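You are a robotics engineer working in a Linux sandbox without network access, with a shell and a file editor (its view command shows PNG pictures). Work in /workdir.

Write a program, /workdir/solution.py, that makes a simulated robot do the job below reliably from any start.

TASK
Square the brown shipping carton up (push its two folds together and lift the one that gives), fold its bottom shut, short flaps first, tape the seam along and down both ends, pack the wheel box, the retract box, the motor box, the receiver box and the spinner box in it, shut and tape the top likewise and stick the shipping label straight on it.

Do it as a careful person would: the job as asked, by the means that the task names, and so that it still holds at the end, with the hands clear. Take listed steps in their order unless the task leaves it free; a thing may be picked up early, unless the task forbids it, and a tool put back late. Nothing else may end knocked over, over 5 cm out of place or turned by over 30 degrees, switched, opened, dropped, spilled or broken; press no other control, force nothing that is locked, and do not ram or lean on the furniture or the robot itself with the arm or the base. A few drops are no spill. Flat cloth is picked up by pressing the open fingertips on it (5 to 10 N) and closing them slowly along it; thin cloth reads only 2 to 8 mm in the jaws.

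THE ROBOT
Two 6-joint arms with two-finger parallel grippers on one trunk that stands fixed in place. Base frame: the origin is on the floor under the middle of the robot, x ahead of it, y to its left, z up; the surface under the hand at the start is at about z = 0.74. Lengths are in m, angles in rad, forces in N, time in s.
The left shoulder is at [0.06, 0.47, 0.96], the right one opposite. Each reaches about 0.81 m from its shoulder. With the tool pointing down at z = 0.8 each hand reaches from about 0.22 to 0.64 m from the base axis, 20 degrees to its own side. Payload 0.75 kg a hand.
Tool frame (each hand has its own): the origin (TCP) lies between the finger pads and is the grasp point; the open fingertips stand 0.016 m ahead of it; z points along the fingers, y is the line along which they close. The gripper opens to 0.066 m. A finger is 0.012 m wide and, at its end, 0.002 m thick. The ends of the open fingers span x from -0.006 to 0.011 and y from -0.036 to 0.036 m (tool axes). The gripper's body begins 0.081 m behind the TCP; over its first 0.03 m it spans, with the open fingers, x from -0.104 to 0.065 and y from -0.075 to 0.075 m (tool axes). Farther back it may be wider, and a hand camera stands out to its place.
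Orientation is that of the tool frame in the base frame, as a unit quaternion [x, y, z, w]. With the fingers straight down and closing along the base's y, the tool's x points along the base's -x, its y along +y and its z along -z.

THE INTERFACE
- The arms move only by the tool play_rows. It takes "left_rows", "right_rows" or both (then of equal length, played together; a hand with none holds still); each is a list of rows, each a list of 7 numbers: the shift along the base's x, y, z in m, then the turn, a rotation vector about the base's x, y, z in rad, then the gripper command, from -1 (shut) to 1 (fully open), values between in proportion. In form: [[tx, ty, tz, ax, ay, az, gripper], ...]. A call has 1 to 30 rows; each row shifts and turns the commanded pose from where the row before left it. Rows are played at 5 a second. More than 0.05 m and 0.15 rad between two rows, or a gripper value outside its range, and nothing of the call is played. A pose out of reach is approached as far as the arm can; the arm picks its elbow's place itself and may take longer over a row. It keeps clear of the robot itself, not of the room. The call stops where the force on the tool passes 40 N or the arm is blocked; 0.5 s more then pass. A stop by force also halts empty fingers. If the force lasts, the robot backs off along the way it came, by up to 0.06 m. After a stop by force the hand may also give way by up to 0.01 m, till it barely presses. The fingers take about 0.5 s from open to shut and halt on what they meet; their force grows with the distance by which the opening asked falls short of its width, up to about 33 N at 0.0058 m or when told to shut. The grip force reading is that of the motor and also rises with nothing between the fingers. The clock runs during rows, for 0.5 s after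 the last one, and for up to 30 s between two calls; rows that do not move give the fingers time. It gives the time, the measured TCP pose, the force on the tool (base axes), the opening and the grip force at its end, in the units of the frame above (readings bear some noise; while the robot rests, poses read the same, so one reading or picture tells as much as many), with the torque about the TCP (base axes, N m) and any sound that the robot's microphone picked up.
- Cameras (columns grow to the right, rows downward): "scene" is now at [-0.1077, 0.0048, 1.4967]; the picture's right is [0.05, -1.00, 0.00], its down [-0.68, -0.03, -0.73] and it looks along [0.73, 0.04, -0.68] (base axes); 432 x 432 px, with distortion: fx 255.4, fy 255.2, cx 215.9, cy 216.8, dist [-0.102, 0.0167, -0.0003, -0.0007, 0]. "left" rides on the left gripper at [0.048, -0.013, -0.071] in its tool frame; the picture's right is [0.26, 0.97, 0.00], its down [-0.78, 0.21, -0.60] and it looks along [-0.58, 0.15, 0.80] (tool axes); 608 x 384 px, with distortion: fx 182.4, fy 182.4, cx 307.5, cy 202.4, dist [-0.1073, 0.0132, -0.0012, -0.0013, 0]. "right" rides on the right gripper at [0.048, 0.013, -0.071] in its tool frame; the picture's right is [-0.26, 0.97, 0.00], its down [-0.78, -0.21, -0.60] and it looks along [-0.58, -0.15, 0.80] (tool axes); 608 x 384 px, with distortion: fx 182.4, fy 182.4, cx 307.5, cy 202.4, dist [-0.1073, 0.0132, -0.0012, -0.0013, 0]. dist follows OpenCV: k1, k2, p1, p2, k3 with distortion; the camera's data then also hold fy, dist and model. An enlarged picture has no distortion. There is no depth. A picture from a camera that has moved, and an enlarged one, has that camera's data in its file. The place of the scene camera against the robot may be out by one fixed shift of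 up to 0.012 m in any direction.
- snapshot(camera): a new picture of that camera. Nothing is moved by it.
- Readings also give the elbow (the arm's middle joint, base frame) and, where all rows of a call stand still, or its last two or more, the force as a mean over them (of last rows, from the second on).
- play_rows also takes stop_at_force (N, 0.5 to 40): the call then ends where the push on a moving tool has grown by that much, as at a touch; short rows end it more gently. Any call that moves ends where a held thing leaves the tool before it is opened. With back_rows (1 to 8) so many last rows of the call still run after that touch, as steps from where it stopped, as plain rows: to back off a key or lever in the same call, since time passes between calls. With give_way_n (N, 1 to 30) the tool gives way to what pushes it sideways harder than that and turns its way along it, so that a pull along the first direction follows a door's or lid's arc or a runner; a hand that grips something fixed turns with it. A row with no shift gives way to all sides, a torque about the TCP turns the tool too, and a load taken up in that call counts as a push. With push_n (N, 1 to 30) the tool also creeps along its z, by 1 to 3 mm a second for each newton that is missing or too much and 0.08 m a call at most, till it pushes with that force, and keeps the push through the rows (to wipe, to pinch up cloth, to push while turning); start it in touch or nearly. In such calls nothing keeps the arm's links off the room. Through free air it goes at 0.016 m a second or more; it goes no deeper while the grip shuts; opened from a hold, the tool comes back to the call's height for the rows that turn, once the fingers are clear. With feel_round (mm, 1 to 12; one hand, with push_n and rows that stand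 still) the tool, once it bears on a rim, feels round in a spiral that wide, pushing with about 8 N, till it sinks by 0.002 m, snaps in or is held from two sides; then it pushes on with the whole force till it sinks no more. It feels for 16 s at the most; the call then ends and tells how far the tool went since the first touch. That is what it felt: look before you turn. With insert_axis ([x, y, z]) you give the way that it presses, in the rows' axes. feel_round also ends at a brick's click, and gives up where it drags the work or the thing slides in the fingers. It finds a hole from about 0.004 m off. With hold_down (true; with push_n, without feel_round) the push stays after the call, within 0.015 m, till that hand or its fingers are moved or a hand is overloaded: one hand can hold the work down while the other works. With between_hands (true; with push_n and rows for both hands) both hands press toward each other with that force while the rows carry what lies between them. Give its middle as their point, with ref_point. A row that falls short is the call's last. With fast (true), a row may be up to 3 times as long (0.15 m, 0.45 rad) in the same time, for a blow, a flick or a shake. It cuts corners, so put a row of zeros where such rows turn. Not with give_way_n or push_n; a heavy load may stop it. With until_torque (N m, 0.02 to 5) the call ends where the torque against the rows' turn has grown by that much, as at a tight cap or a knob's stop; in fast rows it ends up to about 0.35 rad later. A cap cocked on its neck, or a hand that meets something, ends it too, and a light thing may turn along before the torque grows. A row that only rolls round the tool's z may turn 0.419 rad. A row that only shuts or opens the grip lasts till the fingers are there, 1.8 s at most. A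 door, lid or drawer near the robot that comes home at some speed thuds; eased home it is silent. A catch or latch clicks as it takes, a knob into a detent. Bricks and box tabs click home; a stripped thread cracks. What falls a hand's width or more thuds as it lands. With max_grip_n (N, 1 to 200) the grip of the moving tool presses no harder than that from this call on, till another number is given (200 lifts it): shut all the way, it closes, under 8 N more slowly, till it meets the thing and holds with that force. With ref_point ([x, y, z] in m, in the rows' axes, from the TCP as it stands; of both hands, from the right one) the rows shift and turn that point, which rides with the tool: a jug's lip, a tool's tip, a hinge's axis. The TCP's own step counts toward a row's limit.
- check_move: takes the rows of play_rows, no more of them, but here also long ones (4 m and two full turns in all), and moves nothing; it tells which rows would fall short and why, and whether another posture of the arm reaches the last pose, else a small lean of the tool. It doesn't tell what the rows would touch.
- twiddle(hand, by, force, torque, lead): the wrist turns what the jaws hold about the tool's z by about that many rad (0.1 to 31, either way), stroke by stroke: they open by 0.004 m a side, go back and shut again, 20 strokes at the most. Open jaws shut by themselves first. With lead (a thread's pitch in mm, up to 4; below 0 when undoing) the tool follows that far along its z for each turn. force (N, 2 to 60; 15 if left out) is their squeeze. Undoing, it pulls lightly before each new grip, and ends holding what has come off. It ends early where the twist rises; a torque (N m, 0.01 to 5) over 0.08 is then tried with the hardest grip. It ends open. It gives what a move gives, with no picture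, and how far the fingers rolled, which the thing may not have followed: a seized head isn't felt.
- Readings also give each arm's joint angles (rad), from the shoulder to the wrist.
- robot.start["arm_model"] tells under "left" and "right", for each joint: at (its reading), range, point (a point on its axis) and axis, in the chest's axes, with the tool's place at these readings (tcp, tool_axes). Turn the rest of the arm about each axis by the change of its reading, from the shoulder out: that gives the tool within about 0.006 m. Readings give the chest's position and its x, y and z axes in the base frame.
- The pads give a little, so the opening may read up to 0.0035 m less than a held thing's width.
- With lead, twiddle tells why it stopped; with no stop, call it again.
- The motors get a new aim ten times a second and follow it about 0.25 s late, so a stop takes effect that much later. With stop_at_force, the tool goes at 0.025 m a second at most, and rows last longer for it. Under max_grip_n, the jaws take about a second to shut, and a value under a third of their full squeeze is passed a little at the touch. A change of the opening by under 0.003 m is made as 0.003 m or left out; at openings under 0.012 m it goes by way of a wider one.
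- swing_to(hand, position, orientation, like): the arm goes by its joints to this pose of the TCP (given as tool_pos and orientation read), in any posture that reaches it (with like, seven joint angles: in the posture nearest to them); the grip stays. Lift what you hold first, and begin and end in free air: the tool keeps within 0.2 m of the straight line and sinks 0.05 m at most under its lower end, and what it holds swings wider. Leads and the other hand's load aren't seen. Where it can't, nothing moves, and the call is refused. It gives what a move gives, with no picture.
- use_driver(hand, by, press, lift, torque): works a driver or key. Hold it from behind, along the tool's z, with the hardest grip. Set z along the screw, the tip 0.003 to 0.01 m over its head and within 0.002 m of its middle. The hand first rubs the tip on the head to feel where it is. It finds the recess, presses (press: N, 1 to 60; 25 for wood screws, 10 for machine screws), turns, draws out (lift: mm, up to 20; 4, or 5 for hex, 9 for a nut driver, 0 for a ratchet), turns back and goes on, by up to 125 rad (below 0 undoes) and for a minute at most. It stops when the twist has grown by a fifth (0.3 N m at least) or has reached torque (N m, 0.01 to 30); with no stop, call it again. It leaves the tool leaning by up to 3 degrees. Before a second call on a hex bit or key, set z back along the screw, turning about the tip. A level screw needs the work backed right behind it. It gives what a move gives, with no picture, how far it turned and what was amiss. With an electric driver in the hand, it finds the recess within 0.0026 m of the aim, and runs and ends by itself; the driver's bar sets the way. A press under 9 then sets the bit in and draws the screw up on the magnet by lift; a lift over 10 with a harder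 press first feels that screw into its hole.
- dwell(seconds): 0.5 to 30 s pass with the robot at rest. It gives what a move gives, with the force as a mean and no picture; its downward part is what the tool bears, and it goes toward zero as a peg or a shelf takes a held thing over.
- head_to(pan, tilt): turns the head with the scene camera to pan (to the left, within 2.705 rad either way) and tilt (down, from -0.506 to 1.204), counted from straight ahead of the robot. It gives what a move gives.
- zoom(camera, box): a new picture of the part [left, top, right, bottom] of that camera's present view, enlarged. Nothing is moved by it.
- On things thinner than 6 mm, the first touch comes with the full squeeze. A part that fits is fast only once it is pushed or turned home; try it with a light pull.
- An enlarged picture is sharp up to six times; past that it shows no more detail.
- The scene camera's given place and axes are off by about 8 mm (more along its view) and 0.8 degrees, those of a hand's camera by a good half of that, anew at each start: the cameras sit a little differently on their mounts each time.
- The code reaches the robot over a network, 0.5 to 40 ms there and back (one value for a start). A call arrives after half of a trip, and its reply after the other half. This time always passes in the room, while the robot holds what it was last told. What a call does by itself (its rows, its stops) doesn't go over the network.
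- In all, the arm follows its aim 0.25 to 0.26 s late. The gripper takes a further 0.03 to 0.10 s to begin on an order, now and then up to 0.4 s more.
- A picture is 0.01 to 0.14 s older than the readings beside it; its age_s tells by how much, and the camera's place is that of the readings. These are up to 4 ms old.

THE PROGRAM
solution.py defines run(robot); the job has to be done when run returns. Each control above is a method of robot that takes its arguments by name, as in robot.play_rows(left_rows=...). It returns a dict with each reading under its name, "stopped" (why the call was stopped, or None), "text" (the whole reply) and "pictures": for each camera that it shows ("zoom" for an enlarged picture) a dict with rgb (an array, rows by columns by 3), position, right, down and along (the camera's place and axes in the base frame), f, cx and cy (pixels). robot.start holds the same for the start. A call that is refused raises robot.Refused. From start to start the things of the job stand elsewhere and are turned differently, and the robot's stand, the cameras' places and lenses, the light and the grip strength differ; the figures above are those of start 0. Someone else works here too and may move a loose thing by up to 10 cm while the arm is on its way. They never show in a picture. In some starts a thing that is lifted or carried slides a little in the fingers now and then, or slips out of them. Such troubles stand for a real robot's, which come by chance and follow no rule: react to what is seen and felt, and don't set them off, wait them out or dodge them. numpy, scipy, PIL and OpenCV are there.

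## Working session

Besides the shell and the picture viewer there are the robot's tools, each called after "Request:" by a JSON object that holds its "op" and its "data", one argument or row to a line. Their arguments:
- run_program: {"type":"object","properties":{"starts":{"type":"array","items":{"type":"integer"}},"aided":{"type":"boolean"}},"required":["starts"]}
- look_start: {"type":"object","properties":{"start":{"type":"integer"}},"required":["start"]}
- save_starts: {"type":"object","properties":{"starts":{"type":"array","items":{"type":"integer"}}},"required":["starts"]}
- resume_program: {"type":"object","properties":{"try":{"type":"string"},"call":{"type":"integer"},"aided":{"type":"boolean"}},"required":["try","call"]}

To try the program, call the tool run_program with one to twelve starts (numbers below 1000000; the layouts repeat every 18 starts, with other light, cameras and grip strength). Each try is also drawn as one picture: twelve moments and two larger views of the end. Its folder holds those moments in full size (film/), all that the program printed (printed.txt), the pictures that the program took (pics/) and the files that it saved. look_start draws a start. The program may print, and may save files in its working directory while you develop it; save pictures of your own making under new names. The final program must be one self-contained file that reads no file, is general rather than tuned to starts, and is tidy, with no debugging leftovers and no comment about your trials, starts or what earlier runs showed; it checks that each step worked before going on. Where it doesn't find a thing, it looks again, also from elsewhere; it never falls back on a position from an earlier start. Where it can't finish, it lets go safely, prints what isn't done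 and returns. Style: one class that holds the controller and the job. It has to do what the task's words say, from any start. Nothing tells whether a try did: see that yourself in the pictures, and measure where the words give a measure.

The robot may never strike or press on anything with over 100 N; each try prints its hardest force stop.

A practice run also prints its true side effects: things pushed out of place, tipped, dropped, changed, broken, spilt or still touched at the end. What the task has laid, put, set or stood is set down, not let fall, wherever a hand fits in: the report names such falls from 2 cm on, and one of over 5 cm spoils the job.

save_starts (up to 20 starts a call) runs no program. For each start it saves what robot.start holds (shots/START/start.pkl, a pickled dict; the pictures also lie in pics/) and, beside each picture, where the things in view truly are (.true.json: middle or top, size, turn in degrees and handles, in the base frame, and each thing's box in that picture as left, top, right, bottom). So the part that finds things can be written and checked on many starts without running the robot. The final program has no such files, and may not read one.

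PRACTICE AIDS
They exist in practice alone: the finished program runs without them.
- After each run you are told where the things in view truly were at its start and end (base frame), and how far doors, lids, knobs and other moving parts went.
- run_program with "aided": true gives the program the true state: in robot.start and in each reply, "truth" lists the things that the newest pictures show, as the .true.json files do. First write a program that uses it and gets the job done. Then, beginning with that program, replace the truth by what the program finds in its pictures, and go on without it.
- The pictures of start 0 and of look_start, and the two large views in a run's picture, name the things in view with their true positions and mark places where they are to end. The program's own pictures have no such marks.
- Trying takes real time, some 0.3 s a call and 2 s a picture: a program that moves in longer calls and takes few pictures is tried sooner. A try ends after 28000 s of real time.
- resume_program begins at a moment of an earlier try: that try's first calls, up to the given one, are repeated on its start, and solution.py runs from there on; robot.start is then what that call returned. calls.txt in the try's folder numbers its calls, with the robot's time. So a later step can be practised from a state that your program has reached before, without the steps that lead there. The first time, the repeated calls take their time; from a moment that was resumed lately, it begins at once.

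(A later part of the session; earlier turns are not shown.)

```bash
cd /workdir; cat src/e_carton.py src/f_tape.py; cat dev/m1.py dev/mk.sh dev/last.sh
```

```text
    # The carton

    def axes(self):
        """The carton's middle on the floor, the way of its seam and the way to the left of that."""
        return vec(*self.place[:2], 0), heading(self.place[2]), heading(self.place[2] + 90)

    def near(self, x, y, seam, within):
        return np.linalg.norm((self.place[:3] - vec(x, y, seam)) * vec(1, 1, 0.002)) < within

    def insist(self, action, done, failure):
        for _ in range(3):
            if done():
                return
            action()
        if not done():
            raise RuntimeError(failure)

    def hover(self, poses):
        """Bring the hands to the poses that the function gives, anew if the carton has been moved meanwhile."""
        for _ in range(4):
            self.travel(**poses())
            if self.survey(['scene']) < 0.012:
                return
        raise RuntimeError('the carton does not stay in its place')

    def slide_flat(self):
        """Press two fingertips on the flat carton and slide it to the middle of the table, the tips trailing."""
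        def spots(place):
            return {h: vec(*place[:2], TABLE + 0.01) + heading(place[2]) * 0.13 * SIDE[h] for h in HANDS}

        def ways():
            return {h: unit(spots(FLAT_PLACE)[h] - spots(self.place)[h]) for h in HANDS}

        def tips(place, rise):
            return {h: tip_at(p + Z * rise, leaning(ways()[h] * vec(15, 8, 0), x=-X)) for h, p in spots(place).items()}

        self.jaws.update(left=-1, right=-1)
        self.hover(lambda: tips(self.place, 0.06))
        self.glide(0.015, **tips(self.place, 0.008))
        self.settle(*HANDS)
        self.glide(0.01, {h: -Z * 5 for h in HANDS}, **tips(self.place, 0))
        self.glide(0.008, {h: ways()[h] * 5 - Z * 5 for h in HANDS}, **tips(FLAT_PLACE, 0))
        self.rise(0.83, *HANDS)
        self.place[:3] = FLAT_PLACE
        self.survey(['scene'])

    def pop_open(self, height):
        """Push the two folds together, lift the right one and lead it up till the walls stand square."""
        def tips(shear, gap=0.0, rise=0.0, most=0):
            c, d, W = self.axes()
            share = np.interp(max(shear, most), [30, 70], [0, 1])
            fold = c + d * (LONG + WIDE - 0.085 * share) + W * (0.02 - 0.015 * share) + Z * (TABLE + rise)
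            other = fold - d * 2 * (LONG + WIDE * cos(shear)) + Z * (height + 2 * WIDE * (sin(shear) - sin(2)))
            lean = np.interp(max(shear, most), [50, 85], [22, 40])
            return {'left': tip_at(fold + d * (0.003 + gap) + Z * 0.001, leaning(d * lean, x=W), 0.003),
                    'right': tip_at(other - d * (0.003 + gap), leaning(-d * 25, x=W), 0.003)}

        def squeeze(force, lift=0):
            return {'left': -self.axes()[1] * force, 'right': self.axes()[1] * force + Z * lift}

        def span():
            left, right = (placed(self.pose(h), Z * TIP) for h in HANDS)
            return np.linalg.norm(left - right)

        self.jaws.update(left=-1, right=-1)
        self.hover(lambda: tips(2, 0.008, 0.07))
        self.glide(0.02, **tips(2, 0.008, 0.015))
        self.settle(*HANDS)
        self.glide(0.008, **in_step([tips(2, 0.008), tips(2, 0.004)]))
        self.settle(*HANDS, within=0.001)
        for force in (3, 7):
            self.glide(0.01, squeeze(force), **tips(2))
        flat = span()
        for shear, force in ((9, 9), (12, 15), (20, 15), (31, 12)):
            self.glide(0.01, squeeze(force, 2), **tips(shear))
        if span() < flat - 0.007:
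            for shear, force in ((45, 8), (60, 6), (75, 5), (90, 4.5)):
                self.glide(0.012, squeeze(force, 1), **tips(shear))
            self.glide(0.012, squeeze(1.5), **in_step([tips(shear, most=90) for shear in (70, 50, 35)]))
            self.relax(*HANDS)
            self.glide(0.02, **tips(35, 0.015, 0.03, 90))
            self.place += np.r_[self.axes()[1][:2] * -0.07, 0, 30 - self.place[3]]
        else:
            self.glide(0.012, squeeze(4), **in_step([tips(shear) for shear in (15, 2)]))
            self.relax(*HANDS)
            self.glide(0.01, **tips(2, 0.008, 0.01))
        self.rise(0.95, *HANDS)
        self.park(*HANDS)
        self.survey(shear=20)

    def stand_up(self):
        """Take the lying carton by the flap of its top wall, let it hang and set it down."""
        def grasp(depth, rise):
            pose = carton_pose('lying', *self.place)
            edge = placed(pose, vec(0, -(WIDE * sin(self.place[3]) + BOARD / 2), TALL + BOARD + FLAP - depth))
            return tip_at(edge - self.axes()[1] * aside + Z * rise, turn(self.axes()[1], 40) @ frame(heading(self.place[2] - 65), y=-Z))

        aside = 0.02 * cos(self.place[3])
        self.jaws['right'] = 1
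        self.hover(lambda: {'right': grasp(-0.01, 0.1)})
        self.glide(0.02, right=grasp(0.004, 0.015))
        self.settle('right')
        self.glide(0.015, right=grasp(0.028, -0.004))
        self.jaws['right'] = -1
        self.glide(0.008, right=grasp(0.028, 0.028))
        self.stance = 'upright' if self.lower.any() else 'on stilts'
        top = self.middle()[2] + TALL + BOARD + FLAP
        x, y = STAND_PLACE[:2] + vec(WIDE * sin(self.place[3]), -aside)
        held = self.target('right')
        R = turn(Y, 90) @ frame(heading(25), y=-Z)
        self.glide(0.02, right=[(held[0] + Z * 0.1, turn(Y, 10) @ held[1]), tip_at(vec(x, y, top + 0.01), turn(Y, -4) @ R)])
        self.glide(0.01, right=tip_at(vec(x, y, top - 0.03), R))
        self.grip(right=0.3)
        self.rise(top + 0.03, 'right')
        self.park('right')
        self.place[:3] = STAND_PLACE
        self.survey(shear=10, flaps=5)

    def twist_square(self):
        """Take the short flaps and bend the walls' creases past square, so that they spring back to square."""
        def grasps(place, z):
            c, d, u = vec(*place[:2], z), heading(place[2]), heading(place[2] + place[3])
            reach = d * LONG + u * 0.025 - np.cross(Z, u) * BOARD / 2
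            return {h: tip_at(c + reach * SIDE[h], frame(-Z, x=u)) for h in HANDS}

        self.jaws.update(left=0.2, right=0.2)
        self.hover(lambda: grasps(self.place, 1.04))
        self.settle(*HANDS)
        self.glide(0.015, **grasps(self.place, 0.975))
        self.grip(left=-1, right=-1)
        self.glide(0.02, **in_step([grasps(np.r_[STAND_PLACE, shear], 0.98) for shear in (60, 90, 120, 146, 146, 120, 90)]))
        self.grip(left=0.3, right=0.3)
        self.rise(1.05, *HANDS)
        self.park(*HANDS)
        self.place = np.r_[STAND_PLACE, 90]
        self.survey(shear=15, flaps=3)

    def square_up(self):
        self.insist(self.slide_flat, lambda: self.near(*FLAT_PLACE, 0.018), 'the flat carton does not slide')
        heights = iter((0.01, 0.008, 0.012))
        self.insist(lambda: self.pop_open(next(heights)), lambda: self.place[3] > 18, 'the carton does not open')
        self.stand_up()
        self.insist(self.twist_square, lambda: self.place[3] > 82, 'the carton does not stay square')

    def on_flap(self, index, angle, radius, gap):
        """A point that is `gap` off the outer face of an upper flap at this angle."""
        c, d, W = self.axes()
        out, hinge = (-W, d, W, -d)[index], self.middle()[2] + TALL + BOARD * (index % 2 == 0)
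        return (c + out * ((WIDE, LONG)[index % 2] - radius * sin(angle) + gap * cos(angle))
                + Z * (hinge + radius * cos(angle) + gap * sin(angle)))

    def fold_short_flaps(self):
        """Bend both short flaps far into the carton, so that they spring back no farther than to level."""
        def tips(angle, gap=0.004, radius=0.06):
            lean = np.interp(angle, [130, 150, 170], [20, 0, -15])
            radius = radius if angle <= 130 else 0.045
            outs = {h: self.axes()[1] * SIDE[h] for h in HANDS}
            return {h: tip_at(self.on_flap(2 - SIDE[h], angle, radius, gap), leaning(out * lean, x=-out), 0.008)
                    for h, out in outs.items()}

        self.jaws.update(left=-1, right=-1)
        self.hover(lambda: tips(0, 0.025, 0.11))
        self.glide(0.02, **tips(0, 0.02))
        self.settle(*HANDS, within=0.003)
        self.glide(**in_step([tips(angle) for angle in range(0, 131, 10)]))
        self.glide(0.008, **in_step([tips(angle) for angle in (140, 150, 160, 170, 170)]))
        if max(np.linalg.norm(self.miss(h)[:3]) for h in HANDS) > 0.025:
            raise RuntimeError('the short flaps do not fold in')
        self.glide(0.02, **in_step([tips(150), tips(125)]))
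        self.rise(self.middle()[2] + 0.17, *HANDS)
        self.upper[1::2] = 95
        self.park(*HANDS)
        self.survey(flaps=3)

    def carry(self, goal):
        """Move the open carton by its left long flap."""
        def grasp(place, rise):
            d, W = heading(place[2]), heading(place[2] + 90)
            return tip_at(vec(*place[:2], top + rise) + W * (WIDE + BOARD / 2), leaning(d * 10, x=-d))

        top = self.middle()[2] + TALL + BOARD + FLAP
        self.jaws['left'] = 0.2
        self.hover(lambda: {'left': grasp(self.place, 0.03)})
        self.settle('left', within=0.003)
        self.glide(left=grasp(self.place, -0.03))
        self.grip(left=-1)
        self.glide(left=[grasp(self.place[:3] + (goal - self.place[:3]) * t, 0.012) for t in (0, 0.33, 0.66, 1)])
        self.glide(0.012, left=grasp(goal, -0.028))
        self.grip(left=0.2)
        self.rise(top + 0.05, 'left')
        self.park('left')
        self.place[:3] = goal
        self.survey(flaps=3)

    def long_flap_tips(self, angle, gap=0.004, radius=0.057):
        c, d, W = self.axes()
        return {'left': tip_at(self.on_flap(2, angle, radius, gap), leaning(W * 38, x=-d), 0.003),
                'right': tip_at(self.on_flap(0, angle, radius, gap), leaning(-W * 30 - d * 18, y=d), 0.003)}

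    def crease_long_flaps(self):
        self.jaws.update(left=-1, right=-1)
        self.hover(lambda: self.long_flap_tips(0, 0.035, 0.115))
        self.glide(**self.long_flap_tips(0, 0.014))
        self.settle(*HANDS)
        self.creep(0.005, **in_step([self.long_flap_tips(angle) for angle in (0, 10, 20)]))
        self.creep(0.01, **in_step([self.long_flap_tips(angle) for angle in range(30, 101, 10)]))
        self.settle(*HANDS)
        self.relax(*HANDS)
        self.glide(**in_step([self.long_flap_tips(angle, 0.015) for angle in range(90, 29, -10)] + [self.long_flap_tips(20, 0.04, 0.12)]))
        self.upper[::2] = 50
        self.park(*HANDS)
        self.survey(flaps=10)

    def seam_hold(self, rise):
        c, d, W = self.axes()
        way = heading(self.place[2] - 150)
        return tip_at(c + d * 0.033 + Z * (self.top() + rise), leaning(way * 30, x=way), 0.011)

    def top(self):
        return self.middle()[2] + TALL + 2 * BOARD

    def hold_long_flaps(self):
        """Push the creased long flaps shut, one finger of the right hand on each."""
        self.jaws['right'] = 1
        self.hover(lambda: {'right': self.seam_hold(0.07)})
        self.settle('right')
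        radius = (WIDE - 0.035 * cos(30)) / sin(51)
        for angle in (51, 58, 66, 74, 82, 90):
            self.jaws['right'] = min(1, ((WIDE - radius * sin(angle)) / cos(30) - 0.002) / 0.0165 - 1)
            self.creep(0.02, right=self.seam_hold(radius * cos(angle) + 0.001))
        self.creep(push={'right': -Z * 10}, right=[self.seam_hold(0)] * 2)
        self.upper[:] = 90
        self.survey(['scene'], flaps=3)

    # Tape

    def find_gun(self, cameras):
        """Pose of the tape gun as it lies on the table."""
        def pose_of(x):
            return compose(flat_pose(*x, TABLE + 0.029), (-ROLL, np.eye(3)))

        for camera in cameras:
            wide = self.look(camera)
            for x, y in self.patches(wide, 'tape', TABLE + 0.04, 0.003, 0.04):
                view = self.look(camera, vec(x, y, TABLE), 0.5)
                found, quality = self.locate(gun_layers(), [view], pose_of, [vec(x, y, a) for a in range(0, 360, 45)], vec(0.02, 0.02, 20))
                if quality > 0.5:
                    return pose_of(found)
        raise RuntimeError('the tape gun is not found')

    def take_gun(self):
        """Take the gun by its handle and return the hand's pose at which it lay."""
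        grasp = tip_at(vec(-0.19, 0.0335, -0.016), frame(X - Z, x=X))
        self.jaws['left'] = 0.7
        lay = self.find_gun(['scene', 'left'])
        for _ in range(4):
            self.travel(left=shifted(compose(lay, grasp), Z * 0.1))
            last, lay = lay, self.find_gun(['left', 'scene'])
            if np.linalg.norm(lay[0] - last[0]) > 0.02:
                continue
            pose = compose(lay, grasp)
            self.glide(left=shifted(pose, Z * 0.045))
            self.settle('left')
            self.glide(0.015, left=pose)
            self.settle('left')
            self.grip(5, left=-1)
            if 0.014 < self.gap('left') < 0.03:
                self.gun = invert(grasp)
                return pose
            self.grip(left=0.7)
            self.rise(0.9, 'left')
        raise RuntimeError('the tape gun cannot be taken')

    def feel_gun(self, cameras):
        """See how the gun sits in the fingers."""
        def pose_of(x):
            return compose(self.gun, (pad + x[:3] - spin(x[3:]) @ pad, spin(x[3:])))

        hand, pad = self.pose('left'), invert(self.gun)[0]
        views = [self.look(c) if c == 'left' else self.look(c, placed(compose(hand, self.gun), ROLL), 0.45) for c in cameras]
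        x, quality = self.locate(gun_layers(), views, lambda x: compose(hand, pose_of(x)), [np.zeros(6)],
                                 vec(0.006, 0.001, 0.005, 0.01, 0.15, 0.015))
        if quality < 0.4 or not 0.014 < self.gap('left') < 0.03:
            raise RuntimeError('the tape gun is not in the hand')
        self.gun = pose_of(x)
        self.point['left'] = self.gun[0]

    def roller(self, along, rise, slope, aside=0.0):
        """The left hand's pose for the roller along the seam and over the top, the handle at a slope to the seam."""
        c, d, W = self.axes()
        handle = d * cos(slope) + Z * sin(slope)
        return compose((c + d * along + W * aside + Z * (self.top() + rise), frame(W, x=-handle)), invert(self.gun))

    def side_hold(self, rise):
        c, d, W = self.axes()
        way = heading(self.place[2] - 115)
        return tip_at(c - d * 0.02 - W * 0.065 + Z * (self.top() + rise), leaning(way * 35, x=-way), 0.003)
def main(robot,S):
    s=Dev(robot); S.append(s)
    s.calibrate(); s.square_up(); s.save('square')
    s.fold_short_flaps(); s.save('short')
    s.insist(lambda:s.carry(TAPE_PLACE),lambda:s.near(*TAPE_PLACE,0.015),'carry'); s.save('carried')
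    s.crease_long_flaps(); s.save('long')
    s.peek(vec(0.45,0.33,0.77),0.4,'gun0'); s.peek(vec(0.45,0.33,0.77),0.4,'gun1','left')
    s.hold_long_flaps(); s.save('held')
    s.v['lay']=s.take_gun(); s.thing('red tape gun'); print(compose(s.v['lay'],s.gun)[0]+compose(s.v['lay'],s.gun)[1]@vec(-0.1415,0.0505,0),bearing(compose(s.v['lay'],s.gun)[1][:,0]))
    s.rise(1.0,'left'); s.travel(left=s.roller(-0.1,0.0,85,0.19)); s.settle('left'); gunline(s,'up',True); s.save('up')
    s.feel_gun(['left']); gunline(s,'left',True); s.feel_gun(['scene','left']); gunline(s,'both',True); s.peek(compose(s.pose('left'),s.gun)[0]+Z*0.1,0.4,'gun2'); s.peek(None,None,'gun3','left')
#!/bin/bash
# usage: mk.sh main.py [state]   builds the dev solution and dry-runs it
cd /workdir; cat src/[a-y]_*.py dev/dv.py dev/g.py "$1" > solution.py; python3 dev/dry.py $2
#!/bin/bash
# usage: last.sh [cols width pics...]  prints all tries of the last call
n=$(ls /workdir/runs | tail -1 | cut -d_ -f1)
for d in $(ls -d /workdir/runs/${n}_* | sort -V); do echo "== $d"; grep -v '^ *$' $d/printed.txt | cut -c1-200; done
true
```

```bash
cd /workdir; cat dev/dv.py dev/g.py; cat dev/dry.py 2>/dev/null | head -120
```

```text
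import os, pickle, traceback, time
from PIL import Image
np.set_printoptions(precision=3, suppress=True, linewidth=200)
DRY='dry' in os.getcwd()
def variant(): return int(os.getcwd().split('start')[-1].split('_')[0].split('/')[0])//18
def I(v,k=1): return ','.join(f'{x*k:.0f}' for x in v)
def _drawn(view,drawing):
    o=(np.clip(view['rgb'],0,1)*255).astype(np.uint8).copy()
    for s in drawing: cv2.polylines(o,[cv2.convexHull((np.clip(s,-1e4,1e4)*16).astype(np.int32))],True,(0,255,0),1,cv2.LINE_AA,4)
    return o
_fit=fit; _K=[0]; LASTQ=[1]
def fit(draw,x,guess,spread,views,likes,reaches):
    if DRY: return guess.copy(),1.0
    x,q=_fit(draw,x,guess,spread,views,likes,reaches); _K[0]+=1; LASTQ[0]=q
    ims=[_drawn(v,d) for v,d in list(zip(views,draw(x)))[:3]]
    Image.fromarray(np.hstack([cv2.resize(m,(m.shape[1]*384//m.shape[0],384)) for m in ims])).save(f'fit{_K[0]:03d}.jpg',quality=90)
    return x,q
if DRY: overlay=lambda draw,guess,spread,likes:(guess.copy(),1)
class Dev(Packer):
    def __init__(s,robot,state=None,n=0):
        s.n=n; s.log=[]; s.v={}; s.last=robot.start; s.T={}; s.verbose=False; s.tracing=''
        Packer.__init__(s,robot)
        if state:
            if '_start' not in state: state=state.replace('/','_start%s/'%('5' if DRY else os.getcwd().split('start')[-1].split('_')[0]))
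            d=pickle.load(open('/workdir/runs/'+state+'.state','rb')); now=s.now; s.__dict__.update(d); s.now=s.now if DRY else now
    def call(s,name,**k):
        r=Packer.call(s,name,**k); s.n+=1; s.last=r
        if r.get('truth'): s.T.update({t['name'].replace('brown shipping carton ',''):dict(t,n=s.n) for t in r['truth']})
        if name=='play_rows': s.log.append((s.n,dict(s.aim),dict(s.goal),{k:v for k,v in r.items() if k not in('pictures','text','truth')}))
        ex=[l for l in r['text'].split('\n') if not l.startswith(('stops so far','clock','left_','right_','chest','head pan','left joints allow','right joints allow','picture','zoom','camera')) and 'times; it has' not in l and l.strip() not in ('','taken')]
        if ex and name not in('zoom','snapshot'): print(f'  <{s.n} {name}>',' / '.join(ex).replace('out of reach, approached as far as the arm can','OOR')[:200])
        if s.tracing and name=='play_rows': s.show('',[h for h in HANDS if h+'_rows' in k]); s.flaps(only=s.tracing) if s.tracing!='-' else 0
        return r
    def save(s,name):
        d={k:v for k,v in s.__dict__.items() if k not in('robot','log','last','tracing','verbose')}; d['now']={k:v for k,v in s.now.items() if k!='pictures'}
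        pickle.dump(d,open(name+'.state','wb')); print('SAVED',name,s.n,'t',round(s.now['clock']))
    def show(s,tag='',hands=HANDS):
        o=f'[{s.n}] {tag}'
        for h in hands:
            m=s.miss(h); o+=f' | {h[0]} p {I(s.pose(h)[0],1e3)} e {I(m[:3],1e3)} r {I(np.degrees(m[3:]))} W {I(s.load(h))} g {s.gap(h)*1e3:.0f}'
        print(o)
    def peek(s,P,size,name,cam='scene'):
        v=s.look(cam,P,size)
        if not DRY: Image.fromarray((np.clip(v['rgb'],0,1)*255).astype(np.uint8)).save(name+'.png'); pickle.dump(dict(v,hsv=None,truth=s.last.get('truth')),open(name+'.pkl','wb'))
        return v
    def true_carton(s):
        ok=lambda k:k in s.T and s.T[k]['n']>=s.n-2
        for a,b in(('front wall','back wall'),('left wall','right wall')):
            if ok(a) and ok(b): return f" true {I((vec(*s.T[a]['centre'])+s.T[b]['centre'])/2,1e3)} yaw {s.T.get('inside',{}).get('yaw',0)+180:.0f}"
        return f" in {I(s.T['inside']['top'],1e3)} yaw {s.T['inside']['yaw']+180:.0f}" if ok('inside') else ''
    def flaps(s,tag='',snap=False,only='flap'):
        if snap: s.look('scene')
        o='   '+str(tag)+':'
        for k,t in sorted(s.T.items()):
            if 'now' in t and (only in k or k=='left wall') and abs(t['now'])>2: o+=' '+''.join(w[0] if w!='back' else 'k' for w in k.split())+f"={t['now']:.0f}"
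        print(o+s.true_carton())
    def survey(s,cameras=CAMERAS,**k):
        try: return Packer.survey(s,cameras,**k)
        finally: s.flaps(f'[{s.n}] f{_K[0]} see{len(cameras)} q{LASTQ[0]:.2f} {I(s.place*vec(1e3,1e3,1,1))} u {I(s.upper)}')
    def balance(s,v): return v if DRY else Packer.balance(s,v)
    def adjust(s,v):
        q=Packer.adjust(s,v); print('calib',round(q,2),I(s.place*vec(1e3,1e3,1,1)),'|',' | '.join(I(s.bias[h],1e3) for h in HANDS),'|',I(s.slip['scene'],1e3),s.true_carton()); return q
    def thing(s,name,tag=''):
        t=s.T.get(name); print('   ',tag,name,{k:v for k,v in t.items() if k in('centre','top','yaw','tilt')} if t else None); return t
def run(robot):
    S=[]
    try: main(robot,S)
    except Exception: print(('DRY ' if DRY else '')+traceback.format_exc()[-(900 if DRY else 500):])
    if S and not DRY: pickle.dump(S[0].log,open('log2.pkl','wb'))
    print(' '*3000)
def truegun(s,snap=True):
    """Gun frame from the truth."""
    if snap: s.look('scene')
    t=s.T.get('red tape gun'); G=compose(s.pose('left'),s.gun)
    if DRY or not t or t['n']<s.n-1: return G
    def res(v):
        R=spin(v)@G[1]; hx=np.hypot(*R[:2,0])
        return np.r_[(R@vec(-0.094,-0.017,0)-vec(*t['handles'][0])+t['centre'])/0.0004,(np.degrees(np.arccos(R[2,2]))-t['tilt'])/0.3,wrap(bearing(R[:,0])-t['yaw'])/0.3*min(1,hx*2)]
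    R=spin(least_squares(res,np.zeros(3)).x)@G[1]; return vec(*t['centre'])+R@vec(0.1415,-0.0505,0),R
def gunline(s,tag='',snap=False):
    G=truegun(s,snap); c,d,W=s.axes(); p=G[0]-c; h=-G[1][:,0]; e=G[0]-compose(s.pose('left'),s.gun)[0]
    print(f"[{s.n}] {tag} | s {p@d*1e3:.0f} w {p@W*1e3:.0f} z {(p[2]-s.top())*1e3:.0f} phi {np.degrees(np.arctan2(h[2],h@d)):.0f} tau {-np.degrees(np.arcsin(G[1][2,2])):.1f} yaw {np.degrees(np.arcsin(G[1][:,2]@d)):.1f} err {I([e@d,e@W,e[2]],1e3)} g {s.gap('left')*1e3:.0f}")
if DRY:
    Dev.find_gun=lambda s,c:(vec(0.595,0.28,0.769),np.eye(3)); _g=Dev.gap; Dev.gap=lambda s,h:0.022 if s.jaws[h]<-0.9 else _g(s,h)
# kinematic dry run of solution.py: ideal tracking, static truth
import sys,runpy,pickle,numpy as np,os
sys.path.insert(0,'/workdir/dev'); import base
from scipy.spatial.transform import Rotation as Rot
from scipy.spatial import cKDTree
os.makedirs('/tmp/dry_start5',exist_ok=True); os.chdir('/tmp/dry_start5')
G=runpy.run_path('/workdir/solution.py'); ik,fk,margin=base.ik,base.fk,base.margin
class Mock:
    Refused=RuntimeError
    def __init__(m,path):
        st=pickle.load(open('/workdir/shots/5/start.pkl','rb')); m.pics=st['pictures']; m.r={k:v for k,v in st.items()}; d={}
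        if path: d=pickle.load(open('/workdir/runs/'+path+'.state','rb')); m.r.update(d.get('r',d.get('now')))
        globals()['d0']=d; m.start=dict(m.r); m.n=d.get('n',0); m.worst=(9,0)
        m.aim=d.get('aim') or {h:(np.array(m.r[h+'_tool_pos']),Rot.from_quat(m.r[h+'_orientation']).as_matrix()) for h in('left','right')}
    def rep(m,**k): m.n+=1; return dict(m.r,text='',stopped=None,**k)
    def put(m,h,p,R,near=None):
        m.aim[h]=p,R
        q=np.delete(m.r[h+'_joint angles'],2) if near is None else near; c=ik(h,p,R)
        if not c: P('DRY unreachable',m.n,h,p); return
        q2=min(c,key=lambda x:np.abs(x-q).sum())
        if margin(q2)<0.03 or (near is None and np.abs(q2-q).max()>0.7): P('DRY',m.n,h,'q',q.round(2),q2.round(2))
        m.r[h+'_joint angles']=list(np.insert(q2,2,0)); m.r[h+'_tool_pos']=list(p); m.r[h+'_orientation']=list(Rot.from_matrix(R).as_quat())
    def check(m):
        Q={h:base.armpts(h,np.delete(m.r[h+'_joint angles'],2)+(d0.get('bias') or {h:0})[h],m.r[h+'_finger_gap']) for h in('left','right')}
        d=cKDTree(Q['left']).query(Q['right'])[0].min()
        if d<0.025 and (m.worst[0]>d+0.005 or m.worst[1]<m.n-3): P('DRY near',m.n,round(d,3)); m.worst=(d,m.n)
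    def play_rows(m,**k):
        for i in range(30):
            for h,r in [(h,k[h+'_rows'][i]) for h in('left','right') if len(k.get(h+'_rows',[]))>i]:
                if np.linalg.norm(r[:3])>0.05 or np.linalg.norm(r[3:6])>0.15: P('DRY long row',m.n,h,np.round(r,3))
                m.put(h,m.aim[h][0]+r[:3],Rot.from_rotvec(r[3:6]).as_matrix()@m.aim[h][1])
                m.r[h+'_finger_gap']=max(0.004,(r[6]+1)*0.033)
                m.check()
        return m.rep()
    def swing_to(m,hand,position,orientation,like): m.put(hand,np.array(position),Rot.from_quat(orientation).as_matrix(),np.delete(like,2)); return m.rep()
    def snapshot(m,camera): return dict(m.rep(),pictures={camera:m.pics[camera]})
    def zoom(m,camera,box): return dict(m.rep(),pictures={'zoom':m.pics[camera]})
    def __getattr__(m,n): return lambda **k:m.rep()
import builtins; P=builtins.print
builtins.print=lambda *a,**k: P(*a,**k) if a and str(a[0]).startswith('DRY') else None
m=Mock(sys.argv[1] if len(sys.argv)>1 else None); G['main'].__globals__['learn_off']=True
G['Packer'].learn_load=lambda s,h:None
G['run'](m); P('dry ok',m.n)
```

Request:
{"op": "run_program", "data": {
  "starts": [0,5,12],
  "aided": true
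}}

```text
start 0: the program ran to its end; ended at 127 s after 119 calls; force stops 0; side effects: none; picture: runs/042_start0/film.png
truly, at the start (base frame, m): wheel box middle [0.574, -0.255, 0.755], turned 174.0 degrees; brown shipping carton inside top [0.382, 0.096, 0.828], turned -59.0 degrees; retract box middle [0.674, -0.387, 0.756], turned 120.0 degrees; motor box middle [0.35, -0.248, 0.76], turned -6.0 degrees; receiver box middle [0.406, -0.356, 0.752], turned 38.0 degrees; spinner box middle [0.512, -0.379, 0.761], turned -54.0 degrees; shipping label middle [0.515, 0.472, 0.815], turned -88.0 degrees; brown shipping carton left wall middle [0.402, 0.149, 0.749], turned to 2.0 degrees (shut 90.0, open 0.0); brown shipping carton left bottom flap middle [0.325, 0.102, 0.749], turned to 0.0 degrees (shut 90.0, open 0.0); brown shipping carton left top flap middle [0.479, 0.195, 0.749], turned to 0.0 degrees (shut 90.0, open 0.0); brown shipping carton front bottom flap middle [0.339, 0.07, 0.742], turned to 0.0 degrees (shut 90.0, open 0.0); brown shipping carton front top flap middle [0.501, 0.167, 0.742], turned to 0.0 degrees (shut 90.0, open 0.0); red tape gun middle [0.454, 0.33, 0.769], turned 0.0 degrees; brown shipping carton back bottom flap middle [0.427, -0.076, 0.752], turned to 0.0 degrees (shut 90.0, open 0.0); brown shipping carton back wall middle [0.507, -0.027, 0.752], turned to 178.0 degrees (shut 90.0, open 0.0); brown shipping carton back top flap middle [0.588, 0.021, 0.752], turned to 0.0 degrees (shut 90.0, open 0.0)
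truly, at the end (base frame, m): wheel box middle [0.566, -0.315, 0.755], turned -168.0 degrees; brown shipping carton inside top [0.274, 0.106, 0.828], turned -91.0 degrees; retract box middle [0.674, -0.387, 0.756], turned 120.0 degrees; motor box middle [0.345, -0.303, 0.76], turned 1.0 degrees; receiver box middle [0.406, -0.356, 0.752], turned 38.0 degrees; spinner box middle [0.512, -0.379, 0.761], turned -54.0 degrees; shipping label middle [0.515, 0.472, 0.815], turned -88.0 degrees; red tape gun middle [0.454, 0.33, 0.769], turned 0.0 degrees; label feeder middle [0.541, 0.473, 0.777], turned -88.0 degrees; brown shipping carton left wall middle [0.32, 0.141, 0.755], turned to 6.5 degrees (shut 90.0, open 0.0); brown shipping carton left top flap middle [0.409, 0.14, 0.756], turned to -0.9 degrees (shut 90.0, open 0.0); brown shipping carton left bottom flap middle [0.23, 0.143, 0.756], turned to -0.5 degrees (shut 90.0, open 0.0); brown shipping carton right wall middle [0.316, -0.099, 0.751], turned to 6.5 degrees (shut 90.0, open 0.0); brown shipping carton right top flap middle [0.406, -0.101, 0.752], turned to 1.1 degrees (shut 90.0, open 0.0); brown shipping carton front top flap middle [0.413, 0.104, 0.743], turned to 1.1 degrees (shut 90.0, open 0.0); brown shipping carton back wall middle [0.316, -0.064, 0.765], turned to 173.5 degrees (shut 90.0, open 0.0)
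truly, parts that move: brown shipping carton left wall turns from 90 (shut) to 0 (open) degrees: 2 at the start, 2 to 92.1 on the way, 6.5 at the end; brown shipping carton left bottom flap turns from 90 (shut) to 0 (open) degrees: 0 at the start, -0.5 to 0 on the way, -0.5 at the end; brown shipping carton left top flap turns from 90 (shut) to 0 (open) degrees: 0 at the start, -0.9 to 0 on the way, -0.9 at the end; brown shipping carton front bottom flap turns from 90 (shut) to 0 (open) degrees: 0 at the start, 0 to 0.3 on the way, 0.3 at the end; brown shipping carton front top flap turns from 90 (shut) to 0 (open) degrees: 0 at the start, 0 to 2.7 on the way, 1.1 at the end; brown shipping carton back bottom flap turns from 90 (shut) to 0 (open) degrees: 0 at the start, -22.4 to 0 on the way, -8.9 at the end; brown shipping carton back wall turns from 90 (shut) to 0 (open) degrees: 178 at the start, 87.9 to 178 on the way, 173.5 at the end; brown shipping carton back top flap turns from 90 (shut) to 0 (open) degrees: 0 at the start, -3.1 to 0 on the way, -1.1 at the end

start 5: the program ran to its end; ended at 208 s after 188 calls; force stops 0; side effects: spares carton back bottom is still touched; spares carton front bottom is still touched; tape gun is still touched; picture: runs/042_start5/film.png
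truly, at the start (base frame, m): wheel box middle [0.549, -0.226, 0.755], turned 5.0 degrees; brown shipping carton inside top [0.39, 0.105, 0.828], turned -90.0 degrees; retract box middle [0.455, -0.412, 0.756], turned -5.0 degrees; motor box middle [0.296, -0.28, 0.76], turned 18.0 degrees; receiver box middle [0.636, -0.187, 0.752], turned 76.0 degrees; spinner box middle [0.356, -0.363, 0.761], turned -173.0 degrees; shipping label middle [0.52, 0.465, 0.815], turned -90.0 degrees; brown shipping carton left wall middle [0.435, 0.14, 0.749], turned to 2.0 degrees (shut 90.0, open 0.0); brown shipping carton left bottom flap middle [0.345, 0.14, 0.749], turned to 0.0 degrees (shut 90.0, open 0.0); brown shipping carton front bottom flap middle [0.341, 0.105, 0.742], turned to 0.0 degrees (shut 90.0, open 0.0); brown shipping carton left top flap middle [0.525, 0.14, 0.749], turned to 0.0 degrees (shut 90.0, open 0.0); red tape gun middle [0.454, 0.33, 0.769], turned 0.0 degrees; brown shipping carton back bottom flap middle [0.341, -0.065, 0.752], turned to 0.0 degrees (shut 90.0, open 0.0); brown shipping carton back wall middle [0.435, -0.065, 0.752], turned to 178.0 degrees (shut 90.0, open 0.0); brown shipping carton back top flap middle [0.529, -0.065, 0.752], turned to 0.0 degrees (shut 90.0, open 0.0); label feeder middle [0.546, 0.465, 0.777], turned -90.0 degrees
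truly, at the end (base frame, m): brown shipping carton middle [0.328, 0.118, 0.876], turned -141.0 degrees; wheel box middle [0.547, -0.229, 0.755], turned 6.0 degrees; brown shipping carton inside top [0.382, 0.051, 0.921], turned -141.0 degrees; retract box middle [0.455, -0.412, 0.756], turned -5.0 degrees; motor box middle [0.296, -0.28, 0.76], turned 18.0 degrees; receiver box middle [0.636, -0.187, 0.752], turned 76.0 degrees; spinner box middle [0.356, -0.363, 0.761], turned -173.0 degrees; brown shipping carton left bottom flap middle [0.44, 0.099, 0.922], turned to 91.3 degrees (shut 90.0, open 0.0); brown shipping carton front bottom flap middle [0.355, 0.084, 0.93], turned to 86.5 degrees (shut 90.0, open 0.0); brown shipping carton back bottom flap middle [0.405, 0.013, 0.93], turned to 86.8 degrees (shut 90.0, open 0.0); red tape gun middle [0.161, 0.107, 1.078], turned -91.0 degrees; brown shipping carton right bottom flap middle [0.32, -0.002, 0.923], turned to 89.7 degrees (shut 90.0, open 0.0); brown shipping carton back wall middle [0.432, -0.021, 0.876], turned to 92.0 degrees (shut 90.0, open 0.0); brown shipping carton right wall middle [0.285, -0.028, 0.876], turned to 88.0 degrees (shut 90.0, open 0.0); brown shipping carton left top flap middle [0.475, 0.126, 0.787], turned to -1.2 degrees (shut 90.0, open 0.0); brown shipping carton front top flap middle [0.328, 0.118, 0.783], turned to 0.2 degrees (shut 90.0, open 0.0)
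truly, parts that move: brown shipping carton left wall turns from 90 (shut) to 0 (open) degrees: 2 at the start, 2 to 92.6 on the way, 88 at the end; brown shipping carton left bottom flap turns from 90 (shut) to 0 (open) degrees: 0 at the start, -1.2 to 172 on the way, 91.3 at the end; brown shipping carton front bottom flap turns from 90 (shut) to 0 (open) degrees: 0 at the start, -3.4 to 90.3 on the way, 86.5 at the end; brown shipping carton left top flap turns from 90 (shut) to 0 (open) degrees: 0 at the start, -1.4 to 0 on the way, -1.2 at the end; brown shipping carton back bottom flap turns from 90 (shut) to 0 (open) degrees: 0 at the start, -20.4 to 90.4 on the way, 86.8 at the end; brown shipping carton back wall turns from 90 (shut) to 0 (open) degrees: 178 at the start, 87.4 to 178 on the way, 92 at the end; brown shipping carton back top flap turns from 90 (shut) to 0 (open) degrees: 0 at the start, -2.5 to 2.3 on the way, 1.8 at the end; brown shipping carton right bottom flap turns from 90 (shut) to 0 (open) degrees: -0 at the start, -1.3 to 163.3 on the way, 89.7 at the end

start 12: the program ran to its end; ended at 60 s after 62 calls; force stops 1, the hardest at 51 N; side effects: spares carton right is still touched; spares carton back is still touched; spares carton left is still touched; tape gun is still touched; picture: runs/042_start12/film.png
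truly, at the start (base frame, m): wheel box middle [0.387, -0.462, 0.755], turned -27.0 degrees; brown shipping carton inside top [0.29, 0.105, 0.828], turned -90.0 degrees; retract box middle [0.231, -0.355, 0.756], turned 2.0 degrees; motor box middle [0.498, -0.326, 0.76], turned -81.0 degrees; receiver box middle [0.389, -0.304, 0.752], turned -64.0 degrees; spinner box middle [0.539, -0.421, 0.761], turned -114.0 degrees; shipping label middle [0.42, 0.465, 0.815], turned -90.0 degrees; brown shipping carton right top flap middle [0.425, -0.1, 0.745], turned to -0.0 degrees (shut 90.0, open 0.0); brown shipping carton right wall middle [0.335, -0.1, 0.745], turned to 2.0 degrees (shut 90.0, open 0.0); brown shipping carton back top flap middle [0.429, -0.065, 0.752], turned to 0.0 degrees (shut 90.0, open 0.0); brown shipping carton back wall middle [0.335, -0.065, 0.752], turned to 178.0 degrees (shut 90.0, open 0.0); brown shipping carton front bottom flap middle [0.241, 0.105, 0.742], turned to 0.0 degrees (shut 90.0, open 0.0); brown shipping carton left bottom flap middle [0.245, 0.14, 0.749], turned to 0.0 degrees (shut 90.0, open 0.0); brown shipping carton left wall middle [0.335, 0.14, 0.749], turned to 2.0 degrees (shut 90.0, open 0.0); brown shipping carton back bottom flap middle [0.241, -0.065, 0.752], turned to 0.0 degrees (shut 90.0, open 0.0); brown shipping carton left top flap middle [0.425, 0.14, 0.749], turned to 0.0 degrees (shut 90.0, open 0.0)
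truly, at the end (base frame, m): brown shipping carton middle [0.459, 0.014, 0.758], turned -93.0 degrees; wheel box middle [0.387, -0.462, 0.755], turned -27.0 degrees; brown shipping carton inside top [0.414, 0.005, 0.844], turned -93.0 degrees; retract box middle [0.231, -0.355, 0.756], turned 2.0 degrees; motor box middle [0.498, -0.326, 0.76], turned -81.0 degrees; receiver box middle [0.389, -0.304, 0.752], turned -64.0 degrees; spinner box middle [0.539, -0.421, 0.761], turned -114.0 degrees; shipping label middle [0.42, 0.465, 0.815], turned -90.0 degrees; brown shipping carton left wall middle [0.464, 0.129, 0.861], turned to 93.7 degrees (shut 90.0, open 0.0); brown shipping carton right wall middle [0.453, -0.112, 0.828], turned to 93.7 degrees (shut 90.0, open 0.0); brown shipping carton left bottom flap middle [0.374, 0.133, 0.861], turned to 0.0 degrees (shut 90.0, open 0.0); brown shipping carton right bottom flap middle [0.363, -0.108, 0.828], turned to 0.0 degrees (shut 90.0, open 0.0); brown shipping carton back wall middle [0.458, 0.002, 0.931], turned to 86.3 degrees (shut 90.0, open 0.0); brown shipping carton left top flap middle [0.554, 0.125, 0.861], turned to 0.0 degrees (shut 90.0, open 0.0); brown shipping carton back bottom flap middle [0.365, 0.006, 0.931], turned to 0.0 degrees (shut 90.0, open 0.0); red tape gun middle [0.37, 0.285, 0.769], turned 1.0 degrees
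truly, parts that move: brown shipping carton right top flap turns from 90 (shut) to 0 (open) degrees: -0 at the start, -0 to -0 on the way, -0 at the end; brown shipping carton right wall turns from 90 (shut) to 0 (open) degrees: 2 at the start, 2 to 93.7 on the way, 93.7 at the end; brown shipping carton back top flap turns from 90 (shut) to 0 (open) degrees: 0 at the start, 0 to 0 on the way, 0 at the end; brown shipping carton back wall turns from 90 (shut) to 0 (open) degrees: 178 at the start, 86.3 to 178 on the way, 86.3 at the end; brown shipping carton front bottom flap turns from 90 (shut) to 0 (open) degrees: 0 at the start, 0 to 0.2 on the way, 0.2 at the end; brown shipping carton left bottom flap turns from 90 (shut) to 0 (open) degrees: 0 at the start, 0 to 0 on the way, 0 at the end; brown shipping carton left wall turns from 90 (shut) to 0 (open) degrees: 2 at the start, 2 to 93.7 on the way, 93.7 at the end; brown shipping carton back bottom flap turns from 90 (shut) to 0 (open) degrees: 0 at the start, 0 to 0 on the way, 0 at the end
```

```bash
cd /workdir; bash dev/last.sh; ls runs/042_start12 runs/042_start0
```

```text
== /workdir/runs/042_start0
   [4] f1 see1 q0.96 459,50,121,1 u 1,-0,0,-0: in 382,96,828 yaw 121
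   [32] f2 see1 q0.97 460,50,121,0 u 2,-0,0,-0: in 382,96,828 yaw 121
calib 0.92 463,47,121,0 | -8,11,-10,13,19,9 | -6,1,4,25,16,-36 | 2,0,5,4,3,-13  in 382,96,828 yaw 121
   [35] f6 see1 q0.96 462,47,121,0 u 1,-0,-1,0: in 382,96,828 yaw 121
   [43] f7 see1 q0.96 439,23,86,1 u 1,0,-1,-0: in 402,109,828 yaw 87
   [45] f8 see1 q0.98 439,23,86,1 u 2,1,-1,-0: in 402,109,828 yaw 87
   [72] f9 see3 q0.84 436,-74,89,1 u 3,1,-1,-0: in 396,10,828 yaw 89
   [74] f10 see1 q0.98 436,-74,89,1 u 4,1,-1,-0: true 439,-76,747 yaw 89
   [100] f11 see3 q0.94 449,-149,88,25 u 4,1,0,-0: lw=26 in 410,-74,829 yaw 88
   [102] f12 see1 q1.00 448,-150,88,25 u 4,1,1,-0: lw=26 true 452,-152,781 yaw 88
  <111 play_rows> right hand OOR: row 1 (row 1: the arm can't take that pose from this posture; short by 0.0 m and 0.052 rad)
   [119] f14 see3 q0.27 390,20,90,25 u 4,1,1,-0: kbf=-9 lw=6 true 318,21,753 yaw 89
 808, in square_up
    self.stand_up()
    ~~~~~~~~~~~~~^^
  File "solution.py", line 783, in stand_up
    self.survey(shear=10, flaps=5)
    ~~~~~~~~~~~^^^^^^^^^^^^^^^^^^^
  File "solution.py", line 1022, in survey
    try: return Packer.survey(s,cameras,**k)
                ~~~~~~~~~~~~~^^^^^^^^^^^^^^^
  File "solution.py", line 582, in survey
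    raise RuntimeError('the carton is not seen in the shape that it should have')
RuntimeError: the carton is not seen in the shape that it should have
== /workdir/runs/042_start5
   [4] f1 see1 q0.94 428,24,89,1 u 1,0,1,-1: in 390,105,828 yaw 90
   [32] f2 see1 q0.96 428,24,89,1 u 1,1,1,-2: in 390,105,828 yaw 90
calib 0.95 433,25,90,1 | -4,2,5,-8,21,28 | -11,8,-13,46,27,-76 | 9,-2,10,-4,9,9  in 390,105,828 yaw 90
   [35] f6 see1 q0.99 433,24,90,1 u 2,1,1,-3: in 390,105,828 yaw 90
   [62] f7 see3 q0.90 448,-49,90,25 u 2,1,2,-2: lw=26 true 450,-54,780 yaw 90
   [64] f8 see1 q0.99 447,-49,90,24 u 2,2,3,-2: lw=26 true 450,-54,780 yaw 90
   [76] f9 see3 q0.79 395,17,88,24 u -4,2,4,1: kbf=-5 lw=23 true 395,11,876 yaw 89
   [78] f10 see1 q0.86 397,16,89,24 u -4,1,4,1: kbf=-5 lw=23 true 395,11,876 yaw 89
   [89] f11 see3 q0.75 390,27,92,87 u -3,1,2,-1: kbf=-5 lw=87 true 392,21,876 yaw 92
SAVED square 89 t 101
   [91] f12 see1 q0.88 394,26,92,87 u -3,1,2,-1: kbf=-5 lw=87 true 392,21,876 yaw 92
   [103] f13 see3 q0.76 393,25,92,87 u -4,95,-1,95: kbf=-6 lbf=92 lw=88 rbf=87 true 391,21,876 yaw 92
SAVED short 103 t 124
   [105] f14 see1 q0.85 393,25,92,87 u -4,95,-1,95: kbf=-6 lbf=92 lw=88 rbf=87 true 391,21,876 yaw 92
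   [117] f15 see3 q0.75 371,63,40,88 u -6,95,-1,94: kbf=-6 lbf=92 lw=88 rbf=87 in 375,60,921 yaw 41
SAVED carried 117 t 144
   [119] f16 see1 q0.94 373,62,40,88 u -6,96,-1,94: kbf=-6 lbf=92 lw=88 rbf=87 true 373,58,876 yaw 41
   [146] f17 see3 q0.85 378,55,39,88 u 52,98,52,94: kbf=51 ktf=2 fbf=50 lbf=91 lw=88 rbf=89 in 382,52,921 yaw 40
SAVED long 146 t 174
   [150] f18 see1 q0.97 379,55,39,88 u 52,98,52,94: kbf=51 ktf=2 fbf=50 lbf=91 lw=88 rbf=89 true 379,50,876 yaw 40
   [164] f19 see1 q0.99 381,52,39,89 u 91,90,90,90: kbf=86 ktf=2 fbf=86 lbf=91 lw=88 rbf=90 true 380,48,876 yaw 39
SAVED held 164 t 188
     red tape gun {'centre': [0.454, 0.331, 0.769], 'yaw': 0.0, 'tilt': 0}
[0.45  0.332 0.769] -0.3534076323222166
[181] up | s -100 w 163 z 3 phi 84 tau 6.9 yaw -0.4 err 2,-29,3 g 22
SAVED up 181 t 208
[183] left | s -100 w 163 z 3 phi 84 tau 6.9 yaw -0.4 err 5,-1,8 g 22
[186] both | s -100 w 163 z 3 phi 84 tau 6.9 yaw -0.4 err 6,-7,9 g 22
== /workdir/runs/042_start12
   [4] f1 see1 q0.68 319,29,91,1 u 0,0,-0,-0: true 335,20,747 yaw 90
   [32] f2 see1 q0.67 321,27,92,-0 u 0,0,-0,-0: in 290,105,828 yaw 90
calib 0.93 337,21,90,-0 | -15,3,1,43,-18,11 | -1,-1,7,-1,-10,16 | 1,-8,7,8,-8,-11  in 290,105,828 yaw 90
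   [35] f6 see1 q0.99 338,21,90,-0 u 1,1,-0,-0: in 290,105,828 yaw 90
   [42] f7 see1 q0.98 440,22,90,0 u 1,1,-1,-0: in 396,106,828 yaw 90
   [44] f8 see1 q0.94 441,22,90,1 u 1,1,-2,-0: in 396,106,828 yaw 90
  <62 play_rows> stopped in row 4 (left hand): the force on the tool passed its limit at 51 N (the readings are from after the stop); the commanded pose is now the measured one
~~~~^^^^^^^^^^^^^^^^^^^^^^^^^^^^^^^^^^^^^^^^^
  File "solution.py", line 445, in glide
    self.drive(self.route(paths, shift, 0.12), push)
    ~~~~~~~~~~^^^^^^^^^^^^^^^^^^^^^^^^^^^^^^^^^^^^^^
  File "solution.py", line 428, in drive
    raise RuntimeError(f'a move was cut short ({reply["stopped"]})')
RuntimeError: a move was cut short (stopped in row 4 (left hand): the force on the tool passed its limit at 51 N (the readings are from after the stop); the commanded pose is now the measured one)
runs/042_start0:
calls.txt
film
film.png
fit001.jpg
fit002.jpg
fit003.jpg
fit004.jpg
fit005.jpg
fit006.jpg
fit007.jpg
fit008.jpg
fit009.jpg
fit010.jpg
fit011.jpg
fit012.jpg
fit013.jpg
fit014.jpg
log2.pkl
pics
printed.txt
solution.py

runs/042_start12:
calls.txt
film
film.png
fit001.jpg
fit002.jpg
fit003.jpg
fit004.jpg
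fit005.jpg
fit006.jpg
fit007.jpg
fit008.jpg
log2.pkl
pics
printed.txt
solution.py
```

View /workdir/runs/042_start12/film.png

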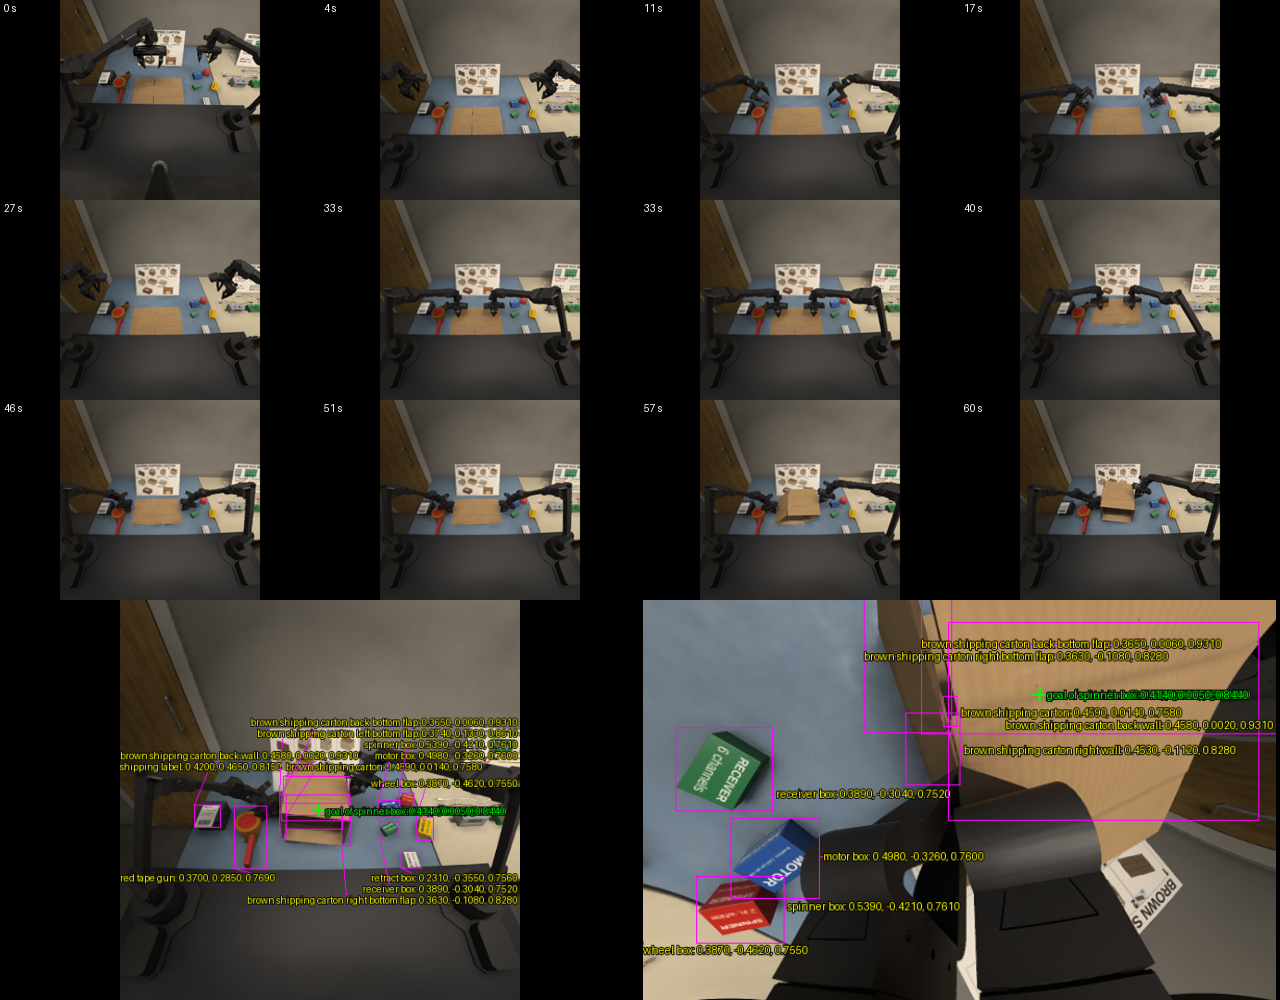

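```bash
cd /workdir; cat dev/lg.py; python3 dev/lg.py 042_start12 48 62; python3 dev/lg.py 042_start0 50 70
```

```text
exec(open('/workdir/src/a_geometry.py').read())
import pickle,sys,glob
run,a,b=sys.argv[1],int(sys.argv[2]),int(sys.argv[3])
bias=pickle.load(open(sorted(glob.glob(f'/workdir/runs/{sys.argv[4] if len(sys.argv)>4 else run}/*.state'))[0],'rb'))['bias']
I=lambda v,k=1:','.join(f'{x*k:.0f}' for x in v)
for n,aim,goal,r in pickle.load(open(f'/workdir/runs/{run}/log2.pkl','rb')):
    if a<=n<=b:
        o=str(n)
        for h in HANDS:
            p,R=forward(h,np.delete(r[h+'_joint angles'],2)+bias[h]); g,G=forward(h,goal[h]); tip=p+R[:,2]*TIP
            o+=f" | {h[0]} {I(tip,1e3)} e {I(tip-g-G[:,2]*TIP,1e3)} r {I(np.degrees(rotvec_of(R@G.T)))} F {I(r[h+'_contact_force'])}"
        print(o)Traceback (most recent call last):
  File "/workdir/dev/lg.py", line 4, in <module>
    bias=pickle.load(open(sorted(glob.glob(f'/workdir/runs/{sys.argv[4] if len(sys.argv)>4 else run}/*.state'))[0],'rb'))['bias']
                          ~~~~~~~~~~~~~~~~~~~~~~~~~~~~~~~~~~~~~~~~~~~~~~~~~~~~~~~~~~~~~~~~~~~~~~~~~~~~~~~~~~~~~^^^
IndexError: list index out of range
Traceback (most recent call last):
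  File "/workdir/dev/lg.py", line 4, in <module>
    bias=pickle.load(open(sorted(glob.glob(f'/workdir/runs/{sys.argv[4] if len(sys.argv)>4 else run}/*.state'))[0],'rb'))['bias']
                          ~~~~~~~~~~~~~~~~~~~~~~~~~~~~~~~~~~~~~~~~~~~~~~~~~~~~~~~~~~~~~~~~~~~~~~~~~~~~~~~~~~~~~^^^
IndexError: list index out of range
```

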